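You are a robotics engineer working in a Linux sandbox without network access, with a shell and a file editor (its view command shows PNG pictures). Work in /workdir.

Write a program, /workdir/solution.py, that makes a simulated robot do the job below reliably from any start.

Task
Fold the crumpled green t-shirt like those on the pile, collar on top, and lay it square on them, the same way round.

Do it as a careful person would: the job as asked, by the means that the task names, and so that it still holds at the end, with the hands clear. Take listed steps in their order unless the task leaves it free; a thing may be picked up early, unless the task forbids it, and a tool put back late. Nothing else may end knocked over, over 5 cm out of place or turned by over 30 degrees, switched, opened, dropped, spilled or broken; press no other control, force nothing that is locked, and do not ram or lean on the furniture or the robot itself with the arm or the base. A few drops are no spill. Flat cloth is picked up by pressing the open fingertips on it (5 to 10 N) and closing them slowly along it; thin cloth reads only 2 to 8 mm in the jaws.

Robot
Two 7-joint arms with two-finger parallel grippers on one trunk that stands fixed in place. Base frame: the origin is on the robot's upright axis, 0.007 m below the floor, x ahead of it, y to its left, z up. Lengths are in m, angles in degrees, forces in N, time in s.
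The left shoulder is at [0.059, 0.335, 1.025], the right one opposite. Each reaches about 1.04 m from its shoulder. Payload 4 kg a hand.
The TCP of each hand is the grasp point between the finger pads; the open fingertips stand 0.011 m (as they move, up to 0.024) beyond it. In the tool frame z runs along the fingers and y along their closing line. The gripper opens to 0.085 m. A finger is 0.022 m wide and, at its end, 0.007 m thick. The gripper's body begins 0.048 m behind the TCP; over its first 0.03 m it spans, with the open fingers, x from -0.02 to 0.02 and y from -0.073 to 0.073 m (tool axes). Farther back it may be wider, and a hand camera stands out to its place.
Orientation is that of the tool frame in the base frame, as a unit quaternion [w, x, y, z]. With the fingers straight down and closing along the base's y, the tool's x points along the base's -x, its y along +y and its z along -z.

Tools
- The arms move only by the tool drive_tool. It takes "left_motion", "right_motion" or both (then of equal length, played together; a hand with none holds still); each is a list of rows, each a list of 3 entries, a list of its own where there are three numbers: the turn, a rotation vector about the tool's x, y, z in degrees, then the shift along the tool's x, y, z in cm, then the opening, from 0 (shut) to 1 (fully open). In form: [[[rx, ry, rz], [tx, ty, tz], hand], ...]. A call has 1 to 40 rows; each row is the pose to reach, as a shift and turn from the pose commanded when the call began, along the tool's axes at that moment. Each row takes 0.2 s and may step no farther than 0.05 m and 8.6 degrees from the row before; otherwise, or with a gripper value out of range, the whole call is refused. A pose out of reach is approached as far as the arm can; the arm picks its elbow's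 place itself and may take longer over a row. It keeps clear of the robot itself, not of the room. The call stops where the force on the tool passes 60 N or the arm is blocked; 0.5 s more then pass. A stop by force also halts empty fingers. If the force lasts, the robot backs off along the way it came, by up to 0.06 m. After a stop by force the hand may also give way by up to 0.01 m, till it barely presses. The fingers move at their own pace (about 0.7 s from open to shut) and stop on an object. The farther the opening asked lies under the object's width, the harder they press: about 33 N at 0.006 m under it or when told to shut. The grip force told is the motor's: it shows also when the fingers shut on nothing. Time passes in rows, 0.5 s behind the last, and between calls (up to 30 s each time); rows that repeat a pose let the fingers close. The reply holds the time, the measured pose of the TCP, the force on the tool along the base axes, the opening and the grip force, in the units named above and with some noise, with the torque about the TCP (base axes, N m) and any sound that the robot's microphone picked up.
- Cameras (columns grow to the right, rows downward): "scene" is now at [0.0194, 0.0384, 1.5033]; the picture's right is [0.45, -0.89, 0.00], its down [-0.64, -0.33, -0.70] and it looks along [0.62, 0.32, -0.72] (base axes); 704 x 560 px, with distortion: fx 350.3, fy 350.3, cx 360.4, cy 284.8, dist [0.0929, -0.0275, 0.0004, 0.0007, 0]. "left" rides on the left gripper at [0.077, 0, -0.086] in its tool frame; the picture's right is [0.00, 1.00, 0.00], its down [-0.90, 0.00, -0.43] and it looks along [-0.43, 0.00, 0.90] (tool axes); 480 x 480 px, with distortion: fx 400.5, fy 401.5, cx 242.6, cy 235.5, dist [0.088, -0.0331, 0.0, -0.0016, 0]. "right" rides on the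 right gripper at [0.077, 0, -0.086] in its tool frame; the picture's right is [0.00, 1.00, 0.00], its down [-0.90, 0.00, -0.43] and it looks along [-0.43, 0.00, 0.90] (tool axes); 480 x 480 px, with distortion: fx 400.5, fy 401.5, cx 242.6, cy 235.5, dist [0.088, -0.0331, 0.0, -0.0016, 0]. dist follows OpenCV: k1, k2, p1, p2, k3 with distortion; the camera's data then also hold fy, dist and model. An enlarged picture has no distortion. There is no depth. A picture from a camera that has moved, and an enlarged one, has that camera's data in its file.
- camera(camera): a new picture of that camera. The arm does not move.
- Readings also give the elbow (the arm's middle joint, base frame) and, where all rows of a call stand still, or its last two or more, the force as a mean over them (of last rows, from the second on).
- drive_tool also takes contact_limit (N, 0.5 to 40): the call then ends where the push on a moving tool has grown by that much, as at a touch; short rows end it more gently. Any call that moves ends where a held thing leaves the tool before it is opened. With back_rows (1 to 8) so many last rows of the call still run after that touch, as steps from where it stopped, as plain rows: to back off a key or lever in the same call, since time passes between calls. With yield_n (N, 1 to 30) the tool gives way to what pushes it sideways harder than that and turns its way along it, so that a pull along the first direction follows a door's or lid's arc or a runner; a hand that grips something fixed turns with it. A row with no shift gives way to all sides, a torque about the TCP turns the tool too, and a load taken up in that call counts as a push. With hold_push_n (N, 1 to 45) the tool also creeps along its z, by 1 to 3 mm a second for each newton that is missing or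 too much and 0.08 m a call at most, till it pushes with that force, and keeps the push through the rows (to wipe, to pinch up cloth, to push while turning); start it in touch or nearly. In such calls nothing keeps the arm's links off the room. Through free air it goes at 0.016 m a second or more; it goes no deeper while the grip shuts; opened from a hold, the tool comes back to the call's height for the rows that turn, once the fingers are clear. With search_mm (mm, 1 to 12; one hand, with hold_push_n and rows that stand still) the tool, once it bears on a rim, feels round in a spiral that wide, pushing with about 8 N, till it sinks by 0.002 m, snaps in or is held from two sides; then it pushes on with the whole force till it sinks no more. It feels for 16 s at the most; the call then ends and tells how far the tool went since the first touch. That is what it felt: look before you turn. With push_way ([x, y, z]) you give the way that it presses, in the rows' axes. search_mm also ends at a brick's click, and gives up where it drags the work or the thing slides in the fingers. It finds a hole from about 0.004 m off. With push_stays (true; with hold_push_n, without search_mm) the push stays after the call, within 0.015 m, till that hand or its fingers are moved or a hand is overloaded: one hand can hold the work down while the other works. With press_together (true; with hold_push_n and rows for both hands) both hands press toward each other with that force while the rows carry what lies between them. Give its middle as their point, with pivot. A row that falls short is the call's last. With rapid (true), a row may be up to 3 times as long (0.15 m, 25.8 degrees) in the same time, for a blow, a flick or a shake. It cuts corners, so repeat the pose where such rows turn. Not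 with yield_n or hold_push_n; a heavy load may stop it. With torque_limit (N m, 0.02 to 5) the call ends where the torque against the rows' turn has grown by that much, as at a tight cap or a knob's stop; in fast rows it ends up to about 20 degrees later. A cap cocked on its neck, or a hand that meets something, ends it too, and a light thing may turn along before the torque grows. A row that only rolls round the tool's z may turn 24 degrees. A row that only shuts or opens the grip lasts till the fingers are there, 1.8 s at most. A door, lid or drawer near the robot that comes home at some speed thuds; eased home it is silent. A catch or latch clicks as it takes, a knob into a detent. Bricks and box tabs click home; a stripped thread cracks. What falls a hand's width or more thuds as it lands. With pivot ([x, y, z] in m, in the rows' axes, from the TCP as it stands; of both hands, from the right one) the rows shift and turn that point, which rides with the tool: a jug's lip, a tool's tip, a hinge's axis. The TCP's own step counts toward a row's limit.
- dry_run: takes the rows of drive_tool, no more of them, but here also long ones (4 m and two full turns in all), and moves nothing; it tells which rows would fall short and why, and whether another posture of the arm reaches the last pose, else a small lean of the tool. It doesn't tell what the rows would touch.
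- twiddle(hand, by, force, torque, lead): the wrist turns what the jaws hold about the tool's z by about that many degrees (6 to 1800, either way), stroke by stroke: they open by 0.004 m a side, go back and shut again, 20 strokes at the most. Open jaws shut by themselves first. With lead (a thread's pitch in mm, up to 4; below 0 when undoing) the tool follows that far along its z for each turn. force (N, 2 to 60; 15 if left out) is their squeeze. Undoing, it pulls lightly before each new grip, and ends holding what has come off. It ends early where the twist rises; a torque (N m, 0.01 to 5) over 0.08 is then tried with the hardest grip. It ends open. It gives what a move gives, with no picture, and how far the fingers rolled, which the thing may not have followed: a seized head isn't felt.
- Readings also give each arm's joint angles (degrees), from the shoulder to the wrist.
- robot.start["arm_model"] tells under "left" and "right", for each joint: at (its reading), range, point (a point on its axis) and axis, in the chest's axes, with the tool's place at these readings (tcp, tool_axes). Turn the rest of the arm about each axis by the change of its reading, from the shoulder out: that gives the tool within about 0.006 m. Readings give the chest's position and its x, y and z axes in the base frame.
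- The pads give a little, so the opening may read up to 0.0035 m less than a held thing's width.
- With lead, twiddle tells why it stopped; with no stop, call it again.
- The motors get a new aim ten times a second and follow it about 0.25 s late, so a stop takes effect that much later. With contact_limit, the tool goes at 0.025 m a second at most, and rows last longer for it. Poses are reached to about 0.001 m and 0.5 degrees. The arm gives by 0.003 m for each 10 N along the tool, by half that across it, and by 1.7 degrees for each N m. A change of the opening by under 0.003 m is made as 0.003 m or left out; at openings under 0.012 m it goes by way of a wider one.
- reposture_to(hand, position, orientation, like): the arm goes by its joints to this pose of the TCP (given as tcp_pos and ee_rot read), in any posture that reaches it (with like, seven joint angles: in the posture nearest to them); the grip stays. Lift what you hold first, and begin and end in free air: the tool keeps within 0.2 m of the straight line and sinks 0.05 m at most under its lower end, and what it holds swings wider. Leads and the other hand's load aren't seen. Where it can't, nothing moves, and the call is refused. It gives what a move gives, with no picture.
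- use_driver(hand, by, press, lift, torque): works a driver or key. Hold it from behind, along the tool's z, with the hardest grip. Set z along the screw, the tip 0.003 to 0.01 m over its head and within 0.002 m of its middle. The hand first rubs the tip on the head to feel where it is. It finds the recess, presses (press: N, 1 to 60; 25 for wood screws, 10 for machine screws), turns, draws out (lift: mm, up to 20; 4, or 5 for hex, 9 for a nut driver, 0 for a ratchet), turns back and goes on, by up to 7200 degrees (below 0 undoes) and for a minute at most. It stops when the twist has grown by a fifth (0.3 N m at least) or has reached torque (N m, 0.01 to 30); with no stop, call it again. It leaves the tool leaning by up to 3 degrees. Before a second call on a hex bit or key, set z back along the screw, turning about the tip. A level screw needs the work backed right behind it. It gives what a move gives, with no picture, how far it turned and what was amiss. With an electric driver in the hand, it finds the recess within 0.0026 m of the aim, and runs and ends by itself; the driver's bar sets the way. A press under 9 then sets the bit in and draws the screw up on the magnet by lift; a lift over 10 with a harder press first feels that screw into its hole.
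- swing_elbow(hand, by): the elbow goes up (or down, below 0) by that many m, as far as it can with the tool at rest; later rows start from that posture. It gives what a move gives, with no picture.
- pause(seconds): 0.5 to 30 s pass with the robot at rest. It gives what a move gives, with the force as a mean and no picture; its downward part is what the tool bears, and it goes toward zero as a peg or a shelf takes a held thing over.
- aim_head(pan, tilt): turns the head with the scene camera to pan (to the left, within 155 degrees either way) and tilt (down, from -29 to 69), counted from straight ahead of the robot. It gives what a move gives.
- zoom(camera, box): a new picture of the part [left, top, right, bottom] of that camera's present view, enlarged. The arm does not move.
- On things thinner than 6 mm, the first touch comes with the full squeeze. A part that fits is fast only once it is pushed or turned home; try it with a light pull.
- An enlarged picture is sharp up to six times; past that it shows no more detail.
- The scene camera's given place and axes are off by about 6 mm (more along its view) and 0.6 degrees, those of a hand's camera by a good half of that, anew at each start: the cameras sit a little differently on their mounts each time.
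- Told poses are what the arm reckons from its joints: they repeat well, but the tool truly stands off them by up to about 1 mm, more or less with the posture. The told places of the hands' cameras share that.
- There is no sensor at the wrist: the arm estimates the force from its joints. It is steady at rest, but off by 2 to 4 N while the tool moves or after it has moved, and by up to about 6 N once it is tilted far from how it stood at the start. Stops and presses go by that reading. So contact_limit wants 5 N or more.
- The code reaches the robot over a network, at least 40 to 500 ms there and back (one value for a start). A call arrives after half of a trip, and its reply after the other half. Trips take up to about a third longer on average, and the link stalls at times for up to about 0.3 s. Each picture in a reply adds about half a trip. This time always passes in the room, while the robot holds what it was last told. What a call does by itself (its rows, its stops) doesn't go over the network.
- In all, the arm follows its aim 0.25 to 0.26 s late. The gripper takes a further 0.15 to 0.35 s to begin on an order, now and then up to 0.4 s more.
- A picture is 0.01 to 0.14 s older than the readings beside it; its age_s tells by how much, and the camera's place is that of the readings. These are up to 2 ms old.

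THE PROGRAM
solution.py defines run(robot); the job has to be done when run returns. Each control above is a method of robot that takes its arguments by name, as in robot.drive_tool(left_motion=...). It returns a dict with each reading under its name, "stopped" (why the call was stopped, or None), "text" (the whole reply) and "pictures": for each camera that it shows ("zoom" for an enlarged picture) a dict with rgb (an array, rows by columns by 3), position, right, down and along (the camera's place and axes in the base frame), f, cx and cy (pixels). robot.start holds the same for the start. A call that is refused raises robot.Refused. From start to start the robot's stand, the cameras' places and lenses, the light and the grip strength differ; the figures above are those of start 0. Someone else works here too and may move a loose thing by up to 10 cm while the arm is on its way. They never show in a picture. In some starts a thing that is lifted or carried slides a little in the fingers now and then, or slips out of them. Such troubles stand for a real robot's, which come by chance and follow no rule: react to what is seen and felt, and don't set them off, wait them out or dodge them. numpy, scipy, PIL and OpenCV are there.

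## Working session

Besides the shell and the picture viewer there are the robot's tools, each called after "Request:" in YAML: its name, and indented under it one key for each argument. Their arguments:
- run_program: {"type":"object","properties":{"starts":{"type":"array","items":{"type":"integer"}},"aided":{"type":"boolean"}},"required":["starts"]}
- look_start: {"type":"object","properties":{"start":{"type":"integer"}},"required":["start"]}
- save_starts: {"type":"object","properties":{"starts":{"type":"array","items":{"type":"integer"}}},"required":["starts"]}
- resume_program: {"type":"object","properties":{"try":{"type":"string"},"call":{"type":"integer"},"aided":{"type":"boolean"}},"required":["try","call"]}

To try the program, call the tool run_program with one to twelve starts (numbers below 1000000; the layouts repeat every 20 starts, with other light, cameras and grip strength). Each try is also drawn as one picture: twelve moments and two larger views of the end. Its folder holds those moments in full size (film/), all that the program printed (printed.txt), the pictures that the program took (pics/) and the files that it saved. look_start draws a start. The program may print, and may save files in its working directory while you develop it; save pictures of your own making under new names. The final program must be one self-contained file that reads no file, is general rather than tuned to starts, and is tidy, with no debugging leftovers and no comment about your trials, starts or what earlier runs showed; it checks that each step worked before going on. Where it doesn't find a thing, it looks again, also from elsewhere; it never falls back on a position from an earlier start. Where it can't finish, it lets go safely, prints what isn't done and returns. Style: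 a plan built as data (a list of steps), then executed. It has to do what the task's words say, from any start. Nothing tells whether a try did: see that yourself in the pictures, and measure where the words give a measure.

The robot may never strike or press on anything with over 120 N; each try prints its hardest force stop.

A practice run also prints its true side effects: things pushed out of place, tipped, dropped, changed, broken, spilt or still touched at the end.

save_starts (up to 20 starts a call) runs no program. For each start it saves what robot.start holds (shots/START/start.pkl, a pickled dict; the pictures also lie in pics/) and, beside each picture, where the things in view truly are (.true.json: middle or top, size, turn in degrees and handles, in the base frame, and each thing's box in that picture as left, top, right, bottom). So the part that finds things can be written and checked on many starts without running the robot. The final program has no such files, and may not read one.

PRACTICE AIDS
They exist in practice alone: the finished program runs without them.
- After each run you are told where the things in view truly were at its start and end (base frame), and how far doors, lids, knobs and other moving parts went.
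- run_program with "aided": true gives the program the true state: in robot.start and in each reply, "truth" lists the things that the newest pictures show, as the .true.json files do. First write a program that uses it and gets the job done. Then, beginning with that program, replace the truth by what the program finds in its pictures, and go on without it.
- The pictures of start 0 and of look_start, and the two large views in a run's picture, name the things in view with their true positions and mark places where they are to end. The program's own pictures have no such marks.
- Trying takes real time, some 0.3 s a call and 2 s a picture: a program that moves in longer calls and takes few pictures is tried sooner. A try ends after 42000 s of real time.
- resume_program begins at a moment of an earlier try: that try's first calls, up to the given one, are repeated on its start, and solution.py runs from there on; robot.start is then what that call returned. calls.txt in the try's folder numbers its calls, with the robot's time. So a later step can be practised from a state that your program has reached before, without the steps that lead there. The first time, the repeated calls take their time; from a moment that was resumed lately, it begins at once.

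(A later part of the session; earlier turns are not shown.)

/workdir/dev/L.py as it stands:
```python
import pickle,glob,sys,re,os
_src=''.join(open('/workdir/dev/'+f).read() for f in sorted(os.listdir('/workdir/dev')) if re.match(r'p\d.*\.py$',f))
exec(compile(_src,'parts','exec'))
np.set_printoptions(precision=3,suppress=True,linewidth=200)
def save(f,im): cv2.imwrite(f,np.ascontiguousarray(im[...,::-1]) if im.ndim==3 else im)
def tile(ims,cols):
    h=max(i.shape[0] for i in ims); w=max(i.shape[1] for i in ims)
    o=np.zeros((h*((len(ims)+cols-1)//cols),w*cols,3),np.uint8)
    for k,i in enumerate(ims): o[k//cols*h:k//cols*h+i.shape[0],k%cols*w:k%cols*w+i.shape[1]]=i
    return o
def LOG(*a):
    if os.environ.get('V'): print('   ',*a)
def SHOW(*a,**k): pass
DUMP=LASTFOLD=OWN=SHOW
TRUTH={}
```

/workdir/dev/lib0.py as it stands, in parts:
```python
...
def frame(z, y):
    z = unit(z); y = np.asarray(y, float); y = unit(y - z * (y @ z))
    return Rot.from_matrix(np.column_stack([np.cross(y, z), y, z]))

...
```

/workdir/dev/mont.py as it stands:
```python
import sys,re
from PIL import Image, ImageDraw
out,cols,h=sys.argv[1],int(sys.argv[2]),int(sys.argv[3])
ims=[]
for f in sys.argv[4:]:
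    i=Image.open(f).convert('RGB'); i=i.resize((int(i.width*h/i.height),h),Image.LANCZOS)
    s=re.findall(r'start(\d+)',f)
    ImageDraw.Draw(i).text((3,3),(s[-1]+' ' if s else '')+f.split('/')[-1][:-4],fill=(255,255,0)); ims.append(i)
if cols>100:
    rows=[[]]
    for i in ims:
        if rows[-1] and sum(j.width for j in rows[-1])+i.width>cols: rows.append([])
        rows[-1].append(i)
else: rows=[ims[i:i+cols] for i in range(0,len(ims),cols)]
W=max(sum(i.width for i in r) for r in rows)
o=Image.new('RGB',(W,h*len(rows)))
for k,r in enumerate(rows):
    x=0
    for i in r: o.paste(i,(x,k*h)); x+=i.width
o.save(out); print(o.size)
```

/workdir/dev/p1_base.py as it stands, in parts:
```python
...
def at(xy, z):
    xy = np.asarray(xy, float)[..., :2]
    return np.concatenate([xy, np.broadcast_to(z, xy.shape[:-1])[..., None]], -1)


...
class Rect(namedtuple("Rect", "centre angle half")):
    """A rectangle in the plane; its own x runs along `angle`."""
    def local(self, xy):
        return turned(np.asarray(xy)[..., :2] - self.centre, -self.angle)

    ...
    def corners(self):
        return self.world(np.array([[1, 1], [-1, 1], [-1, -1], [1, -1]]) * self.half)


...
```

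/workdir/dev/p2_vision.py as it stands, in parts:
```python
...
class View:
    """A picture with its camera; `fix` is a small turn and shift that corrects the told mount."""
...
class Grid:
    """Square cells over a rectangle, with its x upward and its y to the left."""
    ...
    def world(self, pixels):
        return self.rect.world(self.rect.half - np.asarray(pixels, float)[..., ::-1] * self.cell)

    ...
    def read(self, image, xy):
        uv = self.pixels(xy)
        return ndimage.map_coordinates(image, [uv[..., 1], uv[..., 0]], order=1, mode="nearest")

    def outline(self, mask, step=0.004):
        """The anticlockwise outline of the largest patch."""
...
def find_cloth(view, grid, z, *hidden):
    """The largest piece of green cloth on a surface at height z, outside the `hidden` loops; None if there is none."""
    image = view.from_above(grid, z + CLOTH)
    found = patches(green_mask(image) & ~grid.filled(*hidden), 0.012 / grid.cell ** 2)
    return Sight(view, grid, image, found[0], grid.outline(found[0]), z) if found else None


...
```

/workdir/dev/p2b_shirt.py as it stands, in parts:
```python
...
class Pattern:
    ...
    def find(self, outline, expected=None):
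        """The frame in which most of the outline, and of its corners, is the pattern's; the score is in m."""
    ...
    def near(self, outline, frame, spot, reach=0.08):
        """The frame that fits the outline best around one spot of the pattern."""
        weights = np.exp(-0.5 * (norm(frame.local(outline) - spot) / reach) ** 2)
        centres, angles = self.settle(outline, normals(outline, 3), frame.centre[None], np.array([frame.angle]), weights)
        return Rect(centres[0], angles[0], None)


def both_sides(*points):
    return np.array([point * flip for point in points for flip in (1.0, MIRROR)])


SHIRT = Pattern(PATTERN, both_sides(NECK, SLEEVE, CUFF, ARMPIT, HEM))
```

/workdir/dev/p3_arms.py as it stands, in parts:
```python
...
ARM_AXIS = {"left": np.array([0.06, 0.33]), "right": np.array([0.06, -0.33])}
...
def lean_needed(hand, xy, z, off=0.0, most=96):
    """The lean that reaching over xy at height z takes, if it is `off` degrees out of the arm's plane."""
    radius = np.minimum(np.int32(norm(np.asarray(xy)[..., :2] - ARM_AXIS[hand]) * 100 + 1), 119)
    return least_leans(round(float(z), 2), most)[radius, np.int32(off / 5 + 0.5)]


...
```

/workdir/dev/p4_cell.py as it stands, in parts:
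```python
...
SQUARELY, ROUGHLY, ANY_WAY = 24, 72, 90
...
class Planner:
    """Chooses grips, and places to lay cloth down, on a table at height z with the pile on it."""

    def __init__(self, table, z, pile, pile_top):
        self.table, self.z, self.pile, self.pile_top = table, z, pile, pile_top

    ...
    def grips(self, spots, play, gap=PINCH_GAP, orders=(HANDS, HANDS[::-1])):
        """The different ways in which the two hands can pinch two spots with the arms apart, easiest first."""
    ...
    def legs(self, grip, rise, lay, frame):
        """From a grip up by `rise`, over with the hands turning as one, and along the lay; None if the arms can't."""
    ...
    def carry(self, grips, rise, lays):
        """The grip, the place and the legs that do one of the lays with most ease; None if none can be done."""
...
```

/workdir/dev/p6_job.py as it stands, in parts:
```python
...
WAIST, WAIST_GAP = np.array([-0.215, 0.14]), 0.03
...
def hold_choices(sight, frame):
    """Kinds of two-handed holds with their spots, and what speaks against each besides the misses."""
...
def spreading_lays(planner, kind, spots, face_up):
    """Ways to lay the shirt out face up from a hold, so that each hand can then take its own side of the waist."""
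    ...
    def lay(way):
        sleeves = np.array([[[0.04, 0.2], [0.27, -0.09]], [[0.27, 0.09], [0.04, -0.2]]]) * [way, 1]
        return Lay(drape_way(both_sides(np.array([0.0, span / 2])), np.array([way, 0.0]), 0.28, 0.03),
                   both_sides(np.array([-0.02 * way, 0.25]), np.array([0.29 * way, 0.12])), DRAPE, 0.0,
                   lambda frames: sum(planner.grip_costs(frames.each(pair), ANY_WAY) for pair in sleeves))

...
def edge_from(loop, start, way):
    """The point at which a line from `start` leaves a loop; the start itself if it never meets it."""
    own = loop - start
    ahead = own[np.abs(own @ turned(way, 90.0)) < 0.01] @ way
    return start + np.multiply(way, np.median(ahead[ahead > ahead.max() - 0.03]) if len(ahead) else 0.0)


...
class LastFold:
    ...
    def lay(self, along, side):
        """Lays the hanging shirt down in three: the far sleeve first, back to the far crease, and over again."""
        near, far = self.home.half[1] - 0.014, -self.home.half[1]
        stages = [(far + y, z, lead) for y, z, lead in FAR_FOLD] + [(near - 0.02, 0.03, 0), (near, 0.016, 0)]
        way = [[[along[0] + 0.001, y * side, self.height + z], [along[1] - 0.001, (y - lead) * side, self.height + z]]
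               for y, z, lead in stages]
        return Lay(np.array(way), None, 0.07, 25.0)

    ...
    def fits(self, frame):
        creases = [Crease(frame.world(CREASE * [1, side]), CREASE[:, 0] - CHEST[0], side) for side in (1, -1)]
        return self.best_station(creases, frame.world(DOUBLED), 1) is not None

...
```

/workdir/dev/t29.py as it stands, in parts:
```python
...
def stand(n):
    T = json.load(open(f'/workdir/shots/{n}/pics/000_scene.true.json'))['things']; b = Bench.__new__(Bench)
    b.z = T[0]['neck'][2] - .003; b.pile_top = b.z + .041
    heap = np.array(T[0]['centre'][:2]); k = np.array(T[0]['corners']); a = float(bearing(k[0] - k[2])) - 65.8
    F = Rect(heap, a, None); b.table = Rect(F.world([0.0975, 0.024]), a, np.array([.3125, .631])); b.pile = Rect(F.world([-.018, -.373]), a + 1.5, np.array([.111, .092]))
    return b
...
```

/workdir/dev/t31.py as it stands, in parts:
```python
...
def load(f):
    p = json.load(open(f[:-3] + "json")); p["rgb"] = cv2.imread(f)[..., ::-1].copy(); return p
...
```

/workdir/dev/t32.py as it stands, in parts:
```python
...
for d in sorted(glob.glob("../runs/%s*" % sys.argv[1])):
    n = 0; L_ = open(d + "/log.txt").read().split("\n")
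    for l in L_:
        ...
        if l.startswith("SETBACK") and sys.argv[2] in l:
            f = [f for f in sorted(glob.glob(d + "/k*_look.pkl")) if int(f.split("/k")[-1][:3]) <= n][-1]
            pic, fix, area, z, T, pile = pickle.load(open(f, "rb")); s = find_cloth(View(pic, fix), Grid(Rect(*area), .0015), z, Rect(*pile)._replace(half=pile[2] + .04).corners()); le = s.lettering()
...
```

View /tmp/m.jpg

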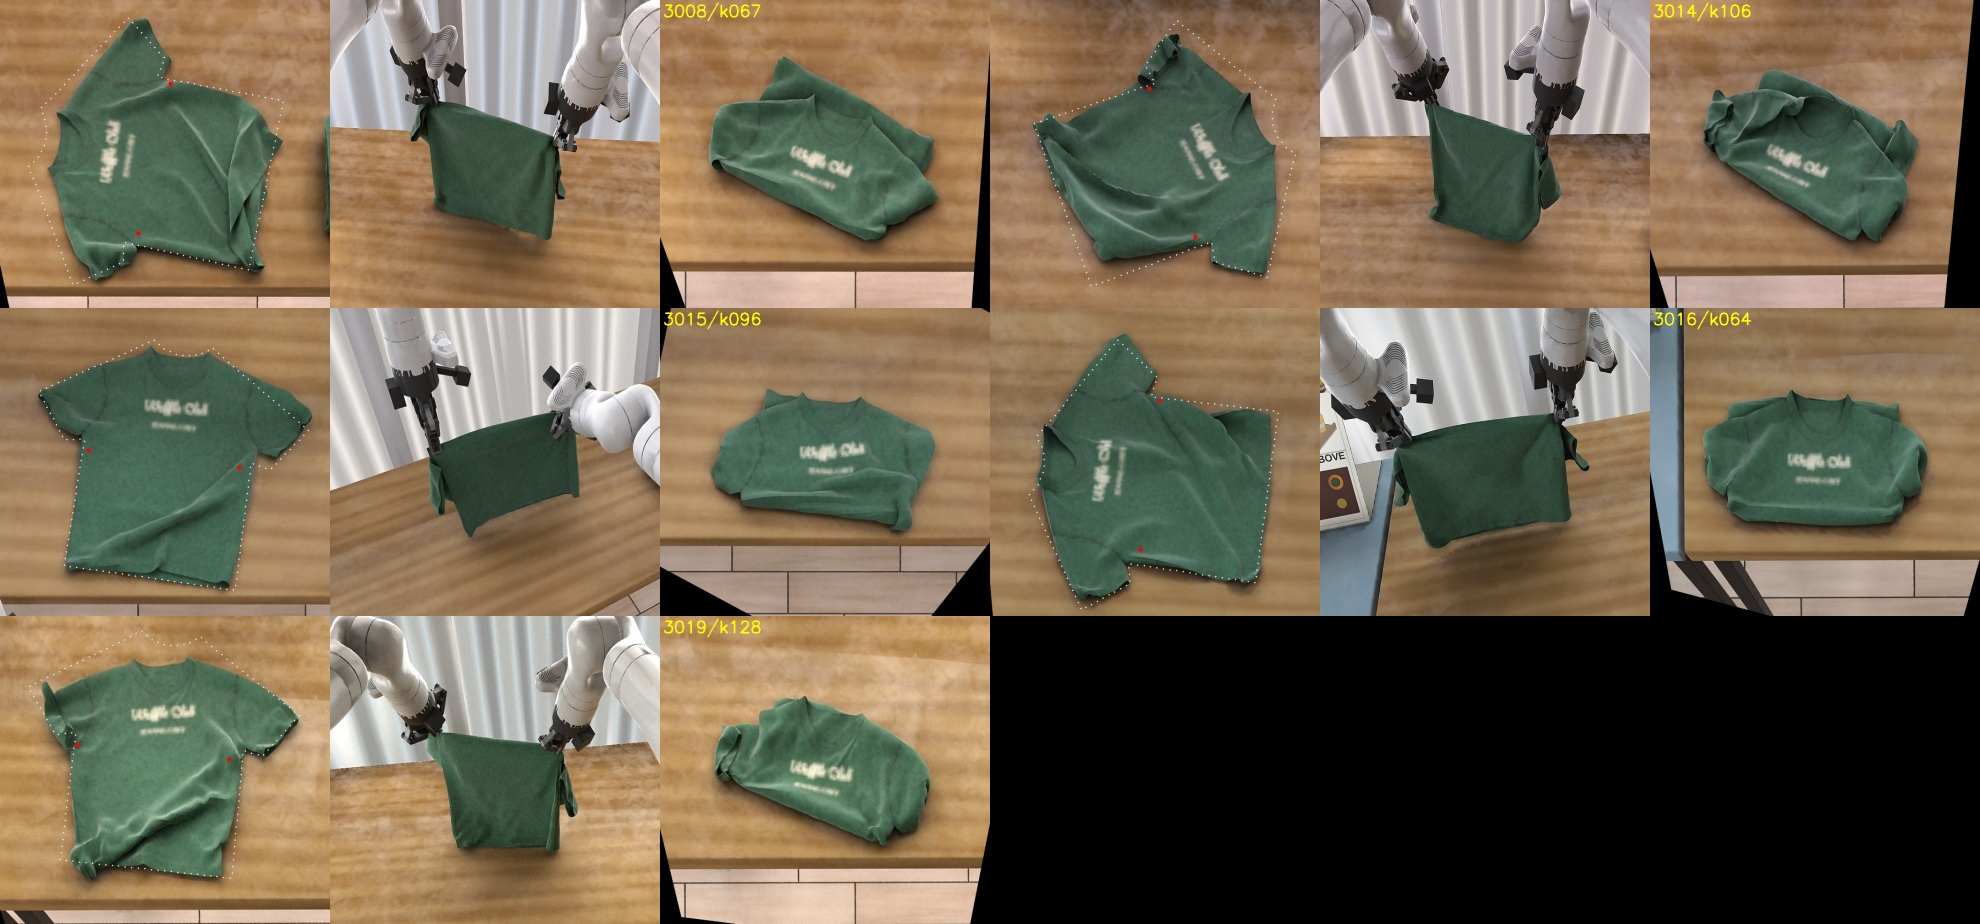

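```bash
cd /workdir/dev; cat > t33.py <<'E'
from L import *
rows = []
for d in sorted(glob.glob("../runs/01[5-9]*")):
    n = 0; L_ = open(d + "/log.txt").read().split("\n"); hold = None
    for i, l in enumerate(L_):
        if (m := re.match(r"#(\d+) ", l)): n = int(m.group(1))
        if l.startswith("hold "): hold = l.split()[1]
        if l.startswith("STEP fold its lower"):
            nxt = next((x for x in L_[i + 1:] if x.startswith(("STEP", "SETBACK"))), "")
            half = next((x for x in L_[i + 1:] if x.startswith(("half:", "SETBACK"))), "")
            f = [f for f in sorted(glob.glob(d + "/k*_look.pkl")) if int(f.split("/k")[-1][:3]) <= n][-1]
            pic, fix, area, z, T, pile = pickle.load(open(f, "rb")); s = find_cloth(View(pic, fix), Grid(Rect(*area), .0015), z, Rect(*pile)._replace(half=pile[2] + .03).corners())
            m = SHIRT.find(s.outline); fr = SHIRT.near(s.outline, m.frame, np.array([-0.35, 0.0]), 0.13); o = fr.local(s.outline)
            top = [edge_from(o, [-0.2, y], [1, 0])[0] for y in (0.13, 0.05, -0.05, -0.13)]
            rows.append((hold, min(top[0], top[3]), "%s %-4s %.2f %s %s %s" % (d[8:].replace("start", "").ljust(9), hold, m.score, np.int32(1000 * np.array(top)), half[6:28], nxt[8:30] if nxt.startswith("SETB") else "")))
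for r in sorted(rows, key=lambda r: (str(r[0]), r[1])): print(r[2])
E
python t33.py; grep -B32 -A3 "^SETBACK a move was" ../runs/019_start3007/log.txt | grep -v "truth\|err mm\|^pile\|^miss" | cut -c1-200
```

```text
019_3019  hem  1.09 [-41   0  -5 -30] slope -0.4 top -0.004  
015_19    side 0.86 [-91 -77 -65 -63] slope 1.6 top 0.011 fo 
018_3002  side 0.95 [-90 -77 -50 -45] slope -4.9 top 0.005 f 
019_3019  side 0.83 [-86 -60 -43 -62] slope 15.1 top 0.016 f the fold across the wa
019_3014  side 0.95 [-82 -48 -40 -64] slope 10.9 top 0.036 f the fold across the wa
019_3008  side 1.15 [-80 -39 -35 -71] slope 6.0 top 0.030 fo the fold across the wa
018_3001  side 1.31 [-65 -32 -29 -61] slope 2.5 top 0.023 fo the fold across the wa
017_2019  side 1.48 [-64 -24 -13 -50] slope 1.2 top 0.026 fo the fold across the wa
015_1     side 1.12 [-48 -27 -22 -59] slope -0.2 top 0.022 f 
017_2008  side 1.22 [-58 -20  -8 -40] slope 3.6 top 0.014 fo 
018_107   side 1.16 [-57 -25 -16 -51] slope 0.1 top 0.013 fo 
017_47    side 1.39 [-57 -20 -11 -35] slope 2.4 top 0.014 fo 
019_3016  side 1.48 [-57 -25 -13 -46] slope -0.6 top 0.020 f the fold across the wa
019_3010  side 1.45 [-56 -12  -8 -39] slope 4.6 top 0.008 fo 
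018_3005  side 1.49 [-55 -19 -10 -35] slope 5.4 top 0.004 fo 
019_3015  side 1.29 [-54 -21 -14 -41] slope 15.9 top -0.002  the fold across the wa
015_5     side 1.25 [-47  -9 -15 -52] slope 3.0 top 0.019 fo 
017_2007  side 1.31 [-52 -16 -12 -41] slope 6.1 top 0.019 fo the fold across the wa
015_27    side 1.19 [-51 -13  -5 -34] K the pile cannot be m the pile cannot be mad
017_2016  side 1.04 [-51 -16 -14 -42] slope 8.5 top 0.006 fo 
017_2009  side 1.44 [-42 -10 -17 -49] slope -1.1 top -0.002  
019_3014  side 1.41 [-47 -15 -15 -37] slope 1.4 top 0.007 fo 
017_2007  side 1.30 [-41  -4  -5 -31] K the fingers get too  the fingers get too li
019_3010  top  0.90 [-116 -108  -98  -87] K the chest does not l the chest does not lie
019_3013  top  0.83 [-110 -108 -114 -111] K the chest does not l the chest does not lie
015_0     top  0.79 [-107 -108 -107 -110] slope -0.2 top 0.005 f 
018_3009  top  0.93 [ -90  -98 -119 -107] slope 1.8 top -0.005 f 
018_3004  top  1.09 [-104  -92  -82  -76] slope 0.5 top 0.011 fo 
015_7     top  0.92 [-104  -92  -81  -69] slope 3.6 top 0.010 fo 
017_2000  top  0.60 [ -87  -92 -101 -103] slope 2.6 top 0.008 fo 
019_3017  top  0.91 [-100  -96  -92  -88] slope 4.4 top 0.005 fo 
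015_3     top  0.95 [-100  -98  -96  -97] slope 0.1 top 0.004 fo 
015_12    top  1.03 [-100 -100  -99  -99] slope 1.4 top 0.014 fo 
017_2001  top  1.06 [-100 -104  -97  -92] K the chest does not l the chest does not lie
018_2019  top  0.86 [-99 -94 -86 -88] slope -2.1 top 0.004 f 
019_3013  top  0.87 [-98 -87 -82 -74] slope 3.2 top -0.003 f 
015_16    top  0.83 [-97 -94 -93 -96] slope -0.4 top -0.000  
015_2     top  0.99 [-94 -89 -92 -91] slope 3.7 top 0.008 fo 
017_2001  top  0.90 [-94 -93 -93 -93] slope -6.5 top 0.006 f 
019_3013  top  0.89 [-81 -83 -84 -89] K the chest does not l the chest does not lie
019_3012  top  0.91 [-75 -81 -84 -86] slope -2.1 top 0.010 f 
017_107   top  0.82 [-56 -66 -74 -84] slope -2.5 top 0.009 f 
015_14    top  0.78 [-83 -88 -91 -71] slope 2.4 top -0.000 f 
019_3007  top  0.92 [-80 -73 -67 -60] slope 3.0 top -0.004 f 
019_3010  top  0.65 [-79 -44 -32 -40] slope 0.4 top 0.001 fo 
018_3006  top  1.18 [-79 -74 -65 -52] slope 5.2 top 0.002 fo 
019_3013  top  0.92 [-77 -78 -78 -76] slope 4.8 top -0.000 f 
019_3000  top  0.83 [-77 -73 -72 -64] slope -1.2 top 0.005 f 
019_3013  top  1.05 [-71 -76 -78 -76] K the chest does not l the chest does not lie
017_2019  top  0.84 [-68 -86 -85 -73] slope 2.5 top -0.003 f 
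019_3011  top  1.40 [-72 -32 -36 -58] slope 9.0 top 0.006 fo 
018_2014  top  1.09 [-57 -47 -28 -64] slope 1.7 top 0.012 fo 
018_2009  top  0.81 [-60 -64 -65 -61] slope 2.3 top -0.007 f 
015_15    top  0.98 [-60 -83 -42 -48] K the fingers get too  the fingers get too li
019_3008  top  1.05 [-39 -13 -17 -59] slope -1.4 top 0.001 f 
017_2014  top  1.17 [-59 -18  -9 -37] slope 5.9 top 0.001 fo 
018_3003  top  0.91 [-54 -55 -40 -57] slope 0.7 top -0.001 f 
019_3015  top  1.30 [-47 -15 -18 -56] slope -3.2 top 0.007 f 
019_3011  top  1.09 [-54 -23 -14 -40] slope 3.1 top -0.008 f 
018_3006  top  1.11 [-48 -13  -8 -38] slope 5.5 top 0.004 fo 
017_2007  top  1.14 [-39  -1  -1 -30] slope 2.7 top 0.009 fo 
019_3019  top  1.13 [-38 -18   3 -26] slope 0.6 top -0.009 f 
017_15    top  1.12 [-37  -4  -9 -30] slope -0.1 top -0.004  
015_15    top  1.06 [-26 -20  -3 -33] slope -1.5 top -0.003  
019_3016  top  1.00 [-28   8   2 -15] slope 0.9 top 0.000 fo 
      l [ 0.758 -0.005  0.747] hd -26 ln 11 w 0.0408 F [0.2, 0.3, 1.1] g 0.1 j [24, 75, -8, 27, 8, 68, -2]
#181 t=466 drive_tool rows 3 real 35 sim 3.0 {'hold_push_n': 6.5} 
      l [ 0.761 -0.005  0.747] hd -25 ln 11 w 0.0033 F [-0.8, 3.8, 6.8] g 45.0 j [24, 75, -8, 27, 8, 67, -2]
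#182 t=474 drive_tool rows 40 real 87 sim 8.8 {'rapid': True} 
      l [0.784 0.232 0.827] hd -7 ln 5 w 0.0033 F [-0.6, 0.4, 0.4] g 44.8 j [7, 67, -3, 28, 3, 80, -2]
#183 t=476 drive_tool rows 2 real 11 sim 1.0  
      l [0.784 0.302 0.769] hd -2 ln 3 w 0.0033 F [-0.5, -0.9, 0.9] g 44.3 j [1, 72, -3, 28, 2, 77, 0]
#184 t=476 zoom rows 0 real 2 sim 0.0  
plan 0 cost 197 skew 0 ('left', 'right') tilt 0.0 grip 0
#185 t=479 drive_tool rows 13 real 43 sim 3.8 {'rapid': True} 
      r [ 0.823 -0.144  0.762] hd 14 ln 13 w 0.0405 F [1.9, 0.5, 0.4] g 0.0 j [13, 74, -2, 27, 2, 67, 0]
#186 t=480 drive_tool rows 2 real 14 sim 1.1  
      r [ 0.823 -0.143  0.748] hd 14 ln 13 w 0.0405 F [0.9, -2.2, 2.6] g 0.0 j [13, 74, -2, 27, 2, 66, 0]
#187 t=483 drive_tool rows 3 real 27 sim 2.2 {'hold_push_n': 6.5} 
      r [ 0.823 -0.14   0.749] hd 14 ln 13 w 0.0027 F [0.1, 1.7, 6.1] g 44.8 j [13, 75, -2, 26, 1, 66, 0]
#188 t=486 drive_tool rows 15 real 46 sim 3.9  
      l [0.661 0.2   1.043] hd -7 ln 0 w 0.0033 F [-0.3, -1.6, 0.0] g 45.0 j [10, 47, -6, 31, 5, 102, -7]
      r [ 0.664 -0.255  1.044] hd 9 ln 0 w 0.0027 F [-1.1, 0.7, -0.1] g 44.8 j [6, 45, -2, 34, 1, 100, 2]
#189 t=486 zoom rows 0 real 2 sim 0.0  
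#190 t=491 drive_tool rows 16 real 62 sim 4.3  stopped in row 16 (left hand): the force on the tool passed its limit 
      l [0.971 0.2   0.752] hd -7 ln 38 w 0.0033 F [0.9, 1.0, 1.8] g 45.3 j [7, 79, -5, 27, 6, 35, -3]
      r [ 0.976 -0.255  0.755] hd 9 ln 37 w 0.0027 F [1.1, 0.4, 0.5] g 44.8 j [4, 80, -1, 24, 1, 39, 5]
      > stops so far: 1, the hardest at 60 N
SETBACK a move was stopped: stopped in row 16 (left hand): the force on the tool passed its limit at 60 N (the readings are from after the stop); the commanded pose is now the measured one
#191 t=493 drive_tool rows 7 real 25 sim 2.2  
      l [0.972 0.201 0.783] hd -7 ln 38 w 0.0252 F [1.7, 2.4, 1.5] g 0.0 j [7, 77, -5, 27, 6, 38, -3]
      r [ 0.975 -0.254  0.786] hd 9 ln 38 w 0.0249 F [1.7, 0.6, -2.1] g 0.1 j [4, 77, -1, 26, 1, 39, 5]
```

```bash
cd /workdir/runs; grep -E "^(holds|hold |plan|rejected|push|STEP|match|SETB|flat)" 019_start3007/log.txt | cut -c1-250 | sed 's/array//g'; python ../dev/mont.py /tmp/m.jpg 6 300 $(ls 019_start3007/d*_heap.jpg | tail -12)
```

```text
STEP find the shirt and the pile 0.0
STEP have the shirt lie clear of the pile 41.4
STEP spread the shirt face up 41.4
match 0.35 up 0 cover 0.27
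plan 0 cost 194 skew 0 ('left', 'right') tilt 0.0 grip 0
match 0.98 up 0 cover 0.72
holds [('top', 0.016, ([0.011, 0.005]), ([ 0.19, -0.19])), ('hem', 0.28, ([0.186, 0.048]), ([ 0.15, -0.15])), ('side', 0.224, ([0.013, 0.186]), ([0.23, 0.15])), ('side', 0.078, ([0.005, 0.048]), ([-0.23, -0.15]
hold top
plan 0 cost 356 skew 0 ('right', 'left') tilt 40.0 grip 30
match 1.12 up 1 cover 0.91
flat? [0.004 0.006] [0.001 0.001] [ True  True  True  True]
STEP fold its lower half under 160.8
rejected cost 393 -8 room 0.026 True
rejected cost 405 -8 room 0.026 True
plan 5 cost 421 skew -8 ('left', 'right') tilt 25.0 grip 177
STEP slide the pile to where both hands reach 193.6
STEP measure the pile from above 213.1
STEP fold the sides under and lay it on the pile 225.9
STEP smooth it down 264.5
STEP have it lie neat and square on the pile 299.0
SETBACK the shirt does not lie square on the pile
STEP have the shirt lie clear of the pile 303.8
push right lean 32 aside 60 roll 90 gap 0.00 touch 0.0690 stroke 0.070 of 0.246
push right lean 32 aside 60 roll 90 gap 0.00 touch 0.0689 stroke 0.070 of 0.175
push right lean 32 aside 45 roll 90 gap 0.00 touch 0.0691 stroke 0.070 of 0.103
push right lean 32 aside 45 roll 90 gap 0.00 touch 0.0300 stroke 0.031 of 0.031
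STEP spread the shirt face up 374.9
match 0.38 up 0 cover 0.37
plan 0 cost 197 skew 0 ('left', 'right') tilt 0.0 grip 0
match 0.33 up 0 cover 0.36
plan 0 cost 198 skew 0 ('left', 'right') tilt 0.0 grip 0
match 0.45 up 0 cover 0.58
plan 0 cost 197 skew 0 ('left', 'right') tilt 0.0 grip 0
SETBACK a move was stopped: stopped in row 16 (left hand): the force on the tool passed its limit at 60 N (the readings are from after the stop); the commanded pose is now the measured one
STEP have the shirt lie clear of the pile 497.0
STEP spread the shirt face up 497.0
match 0.74 up 0 cover 0.75
holds [('top', 0.026, ([0.013, 0.012]), ([ 0.23, -0.23])), ('hem', 0.098, ([0.033, 0.02 ]), ([ 0.15, -0.15])), ('side', 0.071, ([0.013, 0.033]), ([0.23, 0.15])), ('side', 0.057, ([0.012, 0.02 ]), ([-0.23, -0.15
hold top
rejected cost 502 -8 room 0.019 True
rejected cost 522 -8 room 0.019 True
hold side
rejected cost 1024 104 room -0.047 False
rejected cost 1084 104 room -0.047 False
hold side
rejected cost 1148 8 room -0.073 False
rejected cost 1166 -32 room -0.052 False
hold hem
rejected cost 679 24 room -0.002 False
rejected cost 702 40 room -0.010 False
plan 0 cost 196 skew 0 ('left', 'right') tilt 0.0 grip 0
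match 0.95 up 1 cover 0.78
flat? [0.049 0.003] [0.119 0.021] [ True  True  True  True]
holds [('top', 0.017, ([0.009, 0.008]), ([ 0.19, -0.19])), ('hem', 0.274, ([0.172, 0.057]), ([ 0.15, -0.15])), ('side', 0.216, ([0.019, 0.172]), ([0.23, 0.15])), ('side', 0.085, ([0.003, 0.057]), ([-0.23, -0.15
hold top
rejected cost 460 -8 room 0.019 True
rejected cost 470 -8 room 0.019 True
hold side
rejected cost 567 56 room 0.012 False
rejected cost 576 56 room 0.012 False
plan 0 cost 198 skew 0 ('left', 'right') tilt 0.0 grip 0
match 0.85 up 0 cover 0.74
holds [('top', 0.02, ([0.006, 0.015]), ([ 0.23, -0.23])), ('hem', 0.079, ([0.031, 0.003]), ([ 0.15, -0.15])), ('side', 0.062, ([0.006, 0.031]), ([0.23, 0.15])), ('side', 0.042, ([0.015, 0.003]), ([-0.23, -0.15]
hold top
rejected cost 510 -8 room 0.019 True
rejected cost 530 -8 room 0.019 True
hold side
rejected cost 1029 104 room -0.047 False
rejected cost 1089 104 room -0.047 False
hold side
rejected cost 1161 8 room -0.073 False
rejected cost 1179 -32 room -0.052 False
hold hem
rejected cost 779 24 room -0.003 False
rejected cost 795 40 room -0.010 False
plan 0 cost 197 skew 0 ('left', 'right') tilt 0.0 grip 0
match 0.64 up 0 cover 0.62
holds [('top', 0.251, ([0.217, 0.034]), ([ 0.23, -0.19])), ('hem', 0.068, ([0.017, 0.007]), ([ 0.15, -0.15])), ('side', 0.259, ([0.217, 0.017]), ([0.23, 0.15])), ('side', 0.101, ([0.069, 0.007]), ([-0.23, -0.15
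hold hem
rejected cost 1209 0 room -0.063 False
rejected cost 1250 0 room -0.063 False
hold side
rejected cost 991 104 room -0.047 False
rejected cost 1051 104 room -0.047 False
plan 0 cost 197 skew 0 ('left', 'right') tilt 0.0 grip 0
match 0.84 up 1 cover 0.71
flat? [0.049 0.001] [0.129 0.04 ] [ True  True  True  True]
holds [('top', 0.017, ([0.012, 0.005]), ([ 0.19, -0.19])), ('hem', 0.265, ([0.186, 0.033]), ([ 0.15, -0.15])), ('side', 0.238, ([0.027, 0.186]), ([0.23, 0.15])), ('side', 0.061, ([0.003, 0.033]), ([-0.23, -0.15
hold top
rejected cost 469 -8 room 0.019 True
rejected cost 478 -8 room 0.019 True
hold side
rejected cost 555 56 room 0.012 False
rejected cost 564 56 room 0.012 False
plan 0 cost 197 skew 0 ('left', 'right') tilt 0.0 grip 0
match 0.78 up 0 cover 0.74
holds [('top', 0.021, ([0.007, 0.014]), ([ 0.23, -0.23])), ('hem', 0.095, ([0.042, 0.008]), ([ 0.15, -0.15])), ('side', 0.074, ([0.007, 0.042]), ([0.23, 0.15])), ('side', 0.046, ([0.014, 0.008]), ([-0.23, -0.15
hold top
rejected cost 510 -8 room 0.019 True
rejected cost 530 -8 room 0.019 True
hold side
rejected cost 1027 104 room -0.047 False
rejected cost 1087 104 room -0.047 False
hold side
rejected cost 1168 8 room -0.073 False
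rejected cost 1187 -32 room -0.052 False
hold hem
rejected cost 1167 104 room -0.069 False
rejected cost 1181 104 room -0.069 False
plan 0 cost 198 skew -8 ('left', 'right') tilt 0.0 grip 0
match 0.58 up 1 cover 0.64
flat? [0.001 0.056] [0.027 0.124] [ True  True  True  True]
holds [('top', 0.027, ([0.016, 0.011]), ([ 0.19, -0.19])), ('hem', 0.277, ([0.036, 0.196]), ([ 0.15, -0.15])), ('side', 0.107, ([0.047, 0.036]), ([0.23, 0.15])), ('side', 0.227, ([0.006, 0.196]), ([-0.23, -0.15
hold top
rejected cost 476 -8 room 0.019 True
rejected cost 486 -8 room 0.019 True
hold side
rejected cost 535 -64 room 0.015 False
rejected cost 556 -64 room 0.015 False
plan 0 cost 194 skew 0 ('left', 'right') tilt 0.0 grip 0
match 0.93 up 0 cover 0.84
holds [('top', 0.032, ([0.022, 0.01 ]), ([ 0.19, -0.23])), ('hem', 0.054, ([0.006, 0.003]), ([ 0.15, -0.15])), ('side', 0.079, ([0.047, 0.006]), ([0.23, 0.15])), ('side', 0.038, ([0.01 , 0.003]), ([-0.23, -0.15
hold top
rejected cost 514 -8 room 0.019 True
rejected cost 526 -8 room 0.019 True
hold side
rejected cost 1032 104 room -0.047 False
rejected cost 1092 104 room -0.047 False
hold hem
rejected cost 714 24 room -0.002 False
rejected cost 738 8 room 0.013 False
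hold side
rejected cost 1153 8 room -0.073 False
rejected cost 1171 -32 room -0.052 False
plan 0 cost 196 skew 0 ('left', 'right') tilt 0.0 grip 0
match 1.06 up 1 cover 0.80
flat? [0.039 0.003] [0.111 0.013] [ True  True  True  True]
holds [('top', 0.018, ([0.012, 0.006]), ([ 0.19, -0.19])), ('hem', 0.264, ([0.167, 0.052]), ([ 0.15, -0.15])), ('side', 0.197, ([0.004, 0.167]), ([0.23, 0.15])), ('side', 0.082, ([0.005, 0.052]), ([-0.23, -0.15
hold top
rejected cost 466 -8 room 0.019 True
rejected cost 475 -8 room 0.019 True
hold side
rejected cost 552 56 room 0.012 False
rejected cost 562 56 room 0.012 False
hold side
plan 0 cost 198 skew 0 ('left', 'right') tilt 0.0 grip 0
(1926, 600)
```

View /tmp/m.jpg

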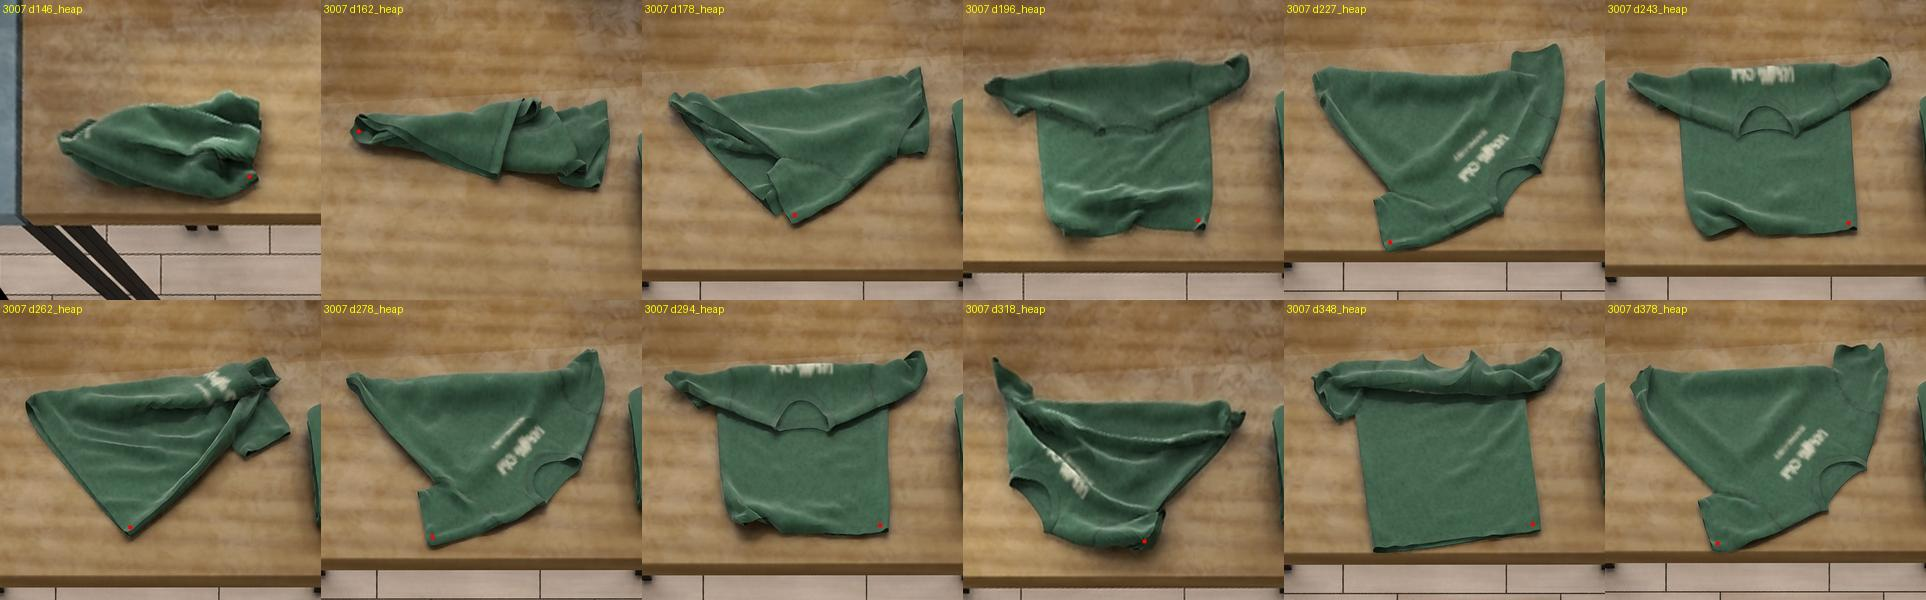

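```bash
cd /workdir/dev; cat > t34.py <<'E'
from t29 import *
R = []
for d in glob.glob("../shots/*"):
    n = d.split("/")[-1]; b = stand(n); F = b.table
    heap = F.world([-0.0975, -0.024]); me = F.local(np.zeros(2)) + [0.0975, 0.024]
    R.append((round(F.angle), round(me[1], 2), round(-me[0], 2), round(b.z, 3), n))
R.sort(key=lambda r: (r[0] > 20, r[1]))
print(" ".join("%s:(%d,%.2f,%.2f)" % (r[4], *r[:3]) for r in R))
print(min(r[3] for r in R), max(r[3] for r in R))
E
python t34.py; cat t24.py
```

```text
5010:(-2,-0.11,0.70) 5030:(-2,-0.01,0.90) 2019:(4,0.03,0.76) 5039:(4,0.03,0.76) 19:(4,0.03,0.76) 5019:(4,0.03,0.76) 5028:(6,0.06,0.74) 2008:(6,0.06,0.74) 15:(4,0.06,0.84) 14:(0,0.08,0.71) 108:(6,0.21,0.69) 2014:(1,0.28,0.71) 5014:(1,0.28,0.71) 5:(0,0.28,0.71) 2005:(0,0.28,0.71) 5005:(0,0.28,0.71) 5034:(1,0.28,0.71) 105:(0,0.28,0.71) 5025:(0,0.28,0.71) 34:(1,0.28,0.71) 1009:(5,0.29,0.69) 2009:(5,0.29,0.69) 2010:(-2,0.29,0.70) 36:(-5,0.29,0.73) 103:(6,0.29,0.70) 1010:(-2,0.29,0.70) 10:(-2,0.29,0.70) 5024:(3,0.29,0.71) 5023:(6,0.29,0.70) 102:(-2,0.30,0.70) 5002:(-2,0.30,0.70) 5001:(-2,0.30,0.71) 21:(-2,0.30,0.71) 5011:(-2,0.30,0.69) 5021:(-2,0.30,0.71) 2018:(3,0.30,0.71) 2:(-2,0.30,0.70) 11:(-2,0.30,0.69) 13:(3,0.30,0.69) 2001:(-2,0.30,0.71) 5033:(3,0.30,0.69) 5022:(-2,0.30,0.70) 2011:(-2,0.30,0.69) 22:(-2,0.30,0.70) 1011:(-2,0.30,0.69) 47:(-5,0.30,0.72) 2002:(-2,0.30,0.70) 5031:(-2,0.30,0.69) 101:(-2,0.30,0.71) 1:(-2,0.30,0.71) 5026:(4,0.31,0.69) 27:(40,0.10,0.72) 5007:(40,0.10,0.72) 5027:(40,0.10,0.72) 2007:(40,0.10,0.72) 3:(51,0.29,0.70) 23:(51,0.29,0.70) 5009:(50,0.29,0.69) 5012:(51,0.29,0.71) 9:(50,0.29,0.69) 1012:(51,0.29,0.71) 5029:(50,0.29,0.69) 5016:(40,0.29,0.73) 5036:(40,0.29,0.73) 5003:(51,0.29,0.70) 2004:(48,0.29,0.71) 104:(48,0.29,0.71) 2012:(51,0.29,0.71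) 5004:(48,0.29,0.71) 2003:(51,0.29,0.70) 2016:(40,0.29,0.73) 12:(51,0.29,0.71) 16:(40,0.29,0.73) 5032:(51,0.29,0.71) 4:(48,0.29,0.71) 5018:(48,0.30,0.71) 17:(51,0.30,0.70) 2000:(48,0.30,0.70) 5020:(48,0.30,0.70) 5017:(51,0.30,0.70) 2017:(50,0.30,0.70) 2013:(48,0.30,0.69) 0:(48,0.30,0.70) 20:(48,0.30,0.70) 5013:(48,0.30,0.69) 5000:(48,0.30,0.70) 18:(48,0.30,0.71) 5037:(51,0.30,0.70) 5038:(48,0.30,0.71) 106:(49,0.31,0.69) 5008:(51,0.31,0.69) 8:(51,0.31,0.69) 5015:(49,0.31,0.69) 2006:(49,0.31,0.69) 5006:(49,0.31,0.69) 6:(49,0.31,0.69) 2015:(49,0.31,0.69) 5035:(49,0.31,0.69) 7:(40,0.40,0.72) 107:(40,0.40,0.72)
0.73 0.749
from L import *
LOG=lambda *a: print('   ',*a)
SHOW=DUMP=lambda *a,**k: None
d='/workdir/runs/'+sys.argv[1]
B=pickle.load(open(glob.glob(d+'/k*_bench.pkl')[0],'rb')); table=Rect(*B['table']); pile=Rect(*B['pile']); print(table,pile,B['z'])
print('shoulders in table frame',{h:table.local(ARM_AXIS[h]) for h in HANDS})
P=Planner(table,B['z'],pile)
for n in sys.argv[2:]:
    pic,fix,area,z,tr,pl=pickle.load(open(d+'/k%s_look.pkl'%n,'rb')); v=View(pic,fix); g=Grid(Rect(*area),.0015); I=v.from_above(g,z+CLOTH); m=patches(green_mask(I)&(pile.depth(g.points())<-.04),5000)[0]
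    s=Sight(v,g,I,m,g.outline(m),z); fr=SHIRT.find(s.outline).frame
    kind,spots,_=hold_choices(s,fr)[0]; pair=np.array([p.xy for p in spots])
    print(n,pair,[[round(norm(p-ARM_AXIS[h]),2) for p in pair] for h in HANDS]); G=P.grips(pair,ANY_WAY,.03); print([(round(x.cost),x.order) for x in G])
    c=P.carry(G,at(0.5*(s.outline.mean(0)-pair.mean(0)),.25),spreading_lays(P,kind,spots,True)); print(bool(c))
print([ (r,lean_needed('left',ARM_AXIS['left']+[r,0],B['z'])) for r in np.arange(.7,1.1,.03).round(2)])
```

```bash
cd /workdir/dev; cat > t24.py <<'E'
from L import *
import L
L.LOG=lambda *a: print('   ',*a)
d='/workdir/runs/'+sys.argv[1]
B=pickle.load(open(glob.glob(d+'/k*_bench.pkl')[0],'rb')); table=Rect(*B['table']); print(table,Rect(*B['pile']),B['z'])
for n in sys.argv[2:]:
    pic,fix,area,z,tr,pl=pickle.load(open(d+'/k%s_look.pkl'%n[:3],'rb')); pile=Rect(*pl); P=Planner(table,B['z'],pile,B['pile_top']); print(pile)
    s=find_cloth(View(pic, fix), Grid(Rect(*area), .0015), z, pile._replace(half=pile.half + .03).corners()); fr=SHIRT.find(s.outline).frame
    kind,spots,_=hold_choices(s,fr)[0]; pair=np.array([p.xy for p in spots])
    G=P.grips(pair,ANY_WAY,.03); print(n,pair.tolist(),[(round(x.cost),x.order) for x in G])
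    lays = spreading_lays(P,kind,spots,n.endswith("u")); legs=P.legs; k=[0]
    def legs2(grip, rise, lay, frame):
        r = legs(grip, rise, lay, frame); k[0] += 1
        if k[0] < 8: print("   try", bool(r), frame.angle, frame.world(both_sides(WAIST)).round(3).tolist(), frame.world(lay.way[-1,:,:2]).round(3).tolist(), lay.tilt, bool(lay.fits(frame)))
        return r
    P.legs = legs2
    c=P.carry(G,at(0.5*(s.outline.mean(0)-pair.mean(0)),.25),lays); print(bool(c))
print([ (float(r),float(lean_needed('left',ARM_AXIS['left']+[r,0],B['z']))) for r in np.arange(.7,1.1,.03).round(2)])
E
ls ../runs/019_start3007/k*look.pkl | cut -d/ -f4 | cut -c2-4 | tr '\n' ' '; ls ../runs/019_start3007/d*open.jpg | cut -d/ -f4| tr '\n' ' '
```

```text
019 021 027 034 041 050 060 070 087 146 152 161 168 177 184 194 196 202 209 210 217 226 233 242 249 261 268 277 284 293 300 307 316 317 324 331 338 347 354 361 368 377 384 393 d051_open.jpg d196_open.jpg d227_open.jpg d243_open.jpg d262_open.jpg d278_open.jpg d294_open.jpg d318_open.jpg d348_open.jpg d378_open.jpg 
```

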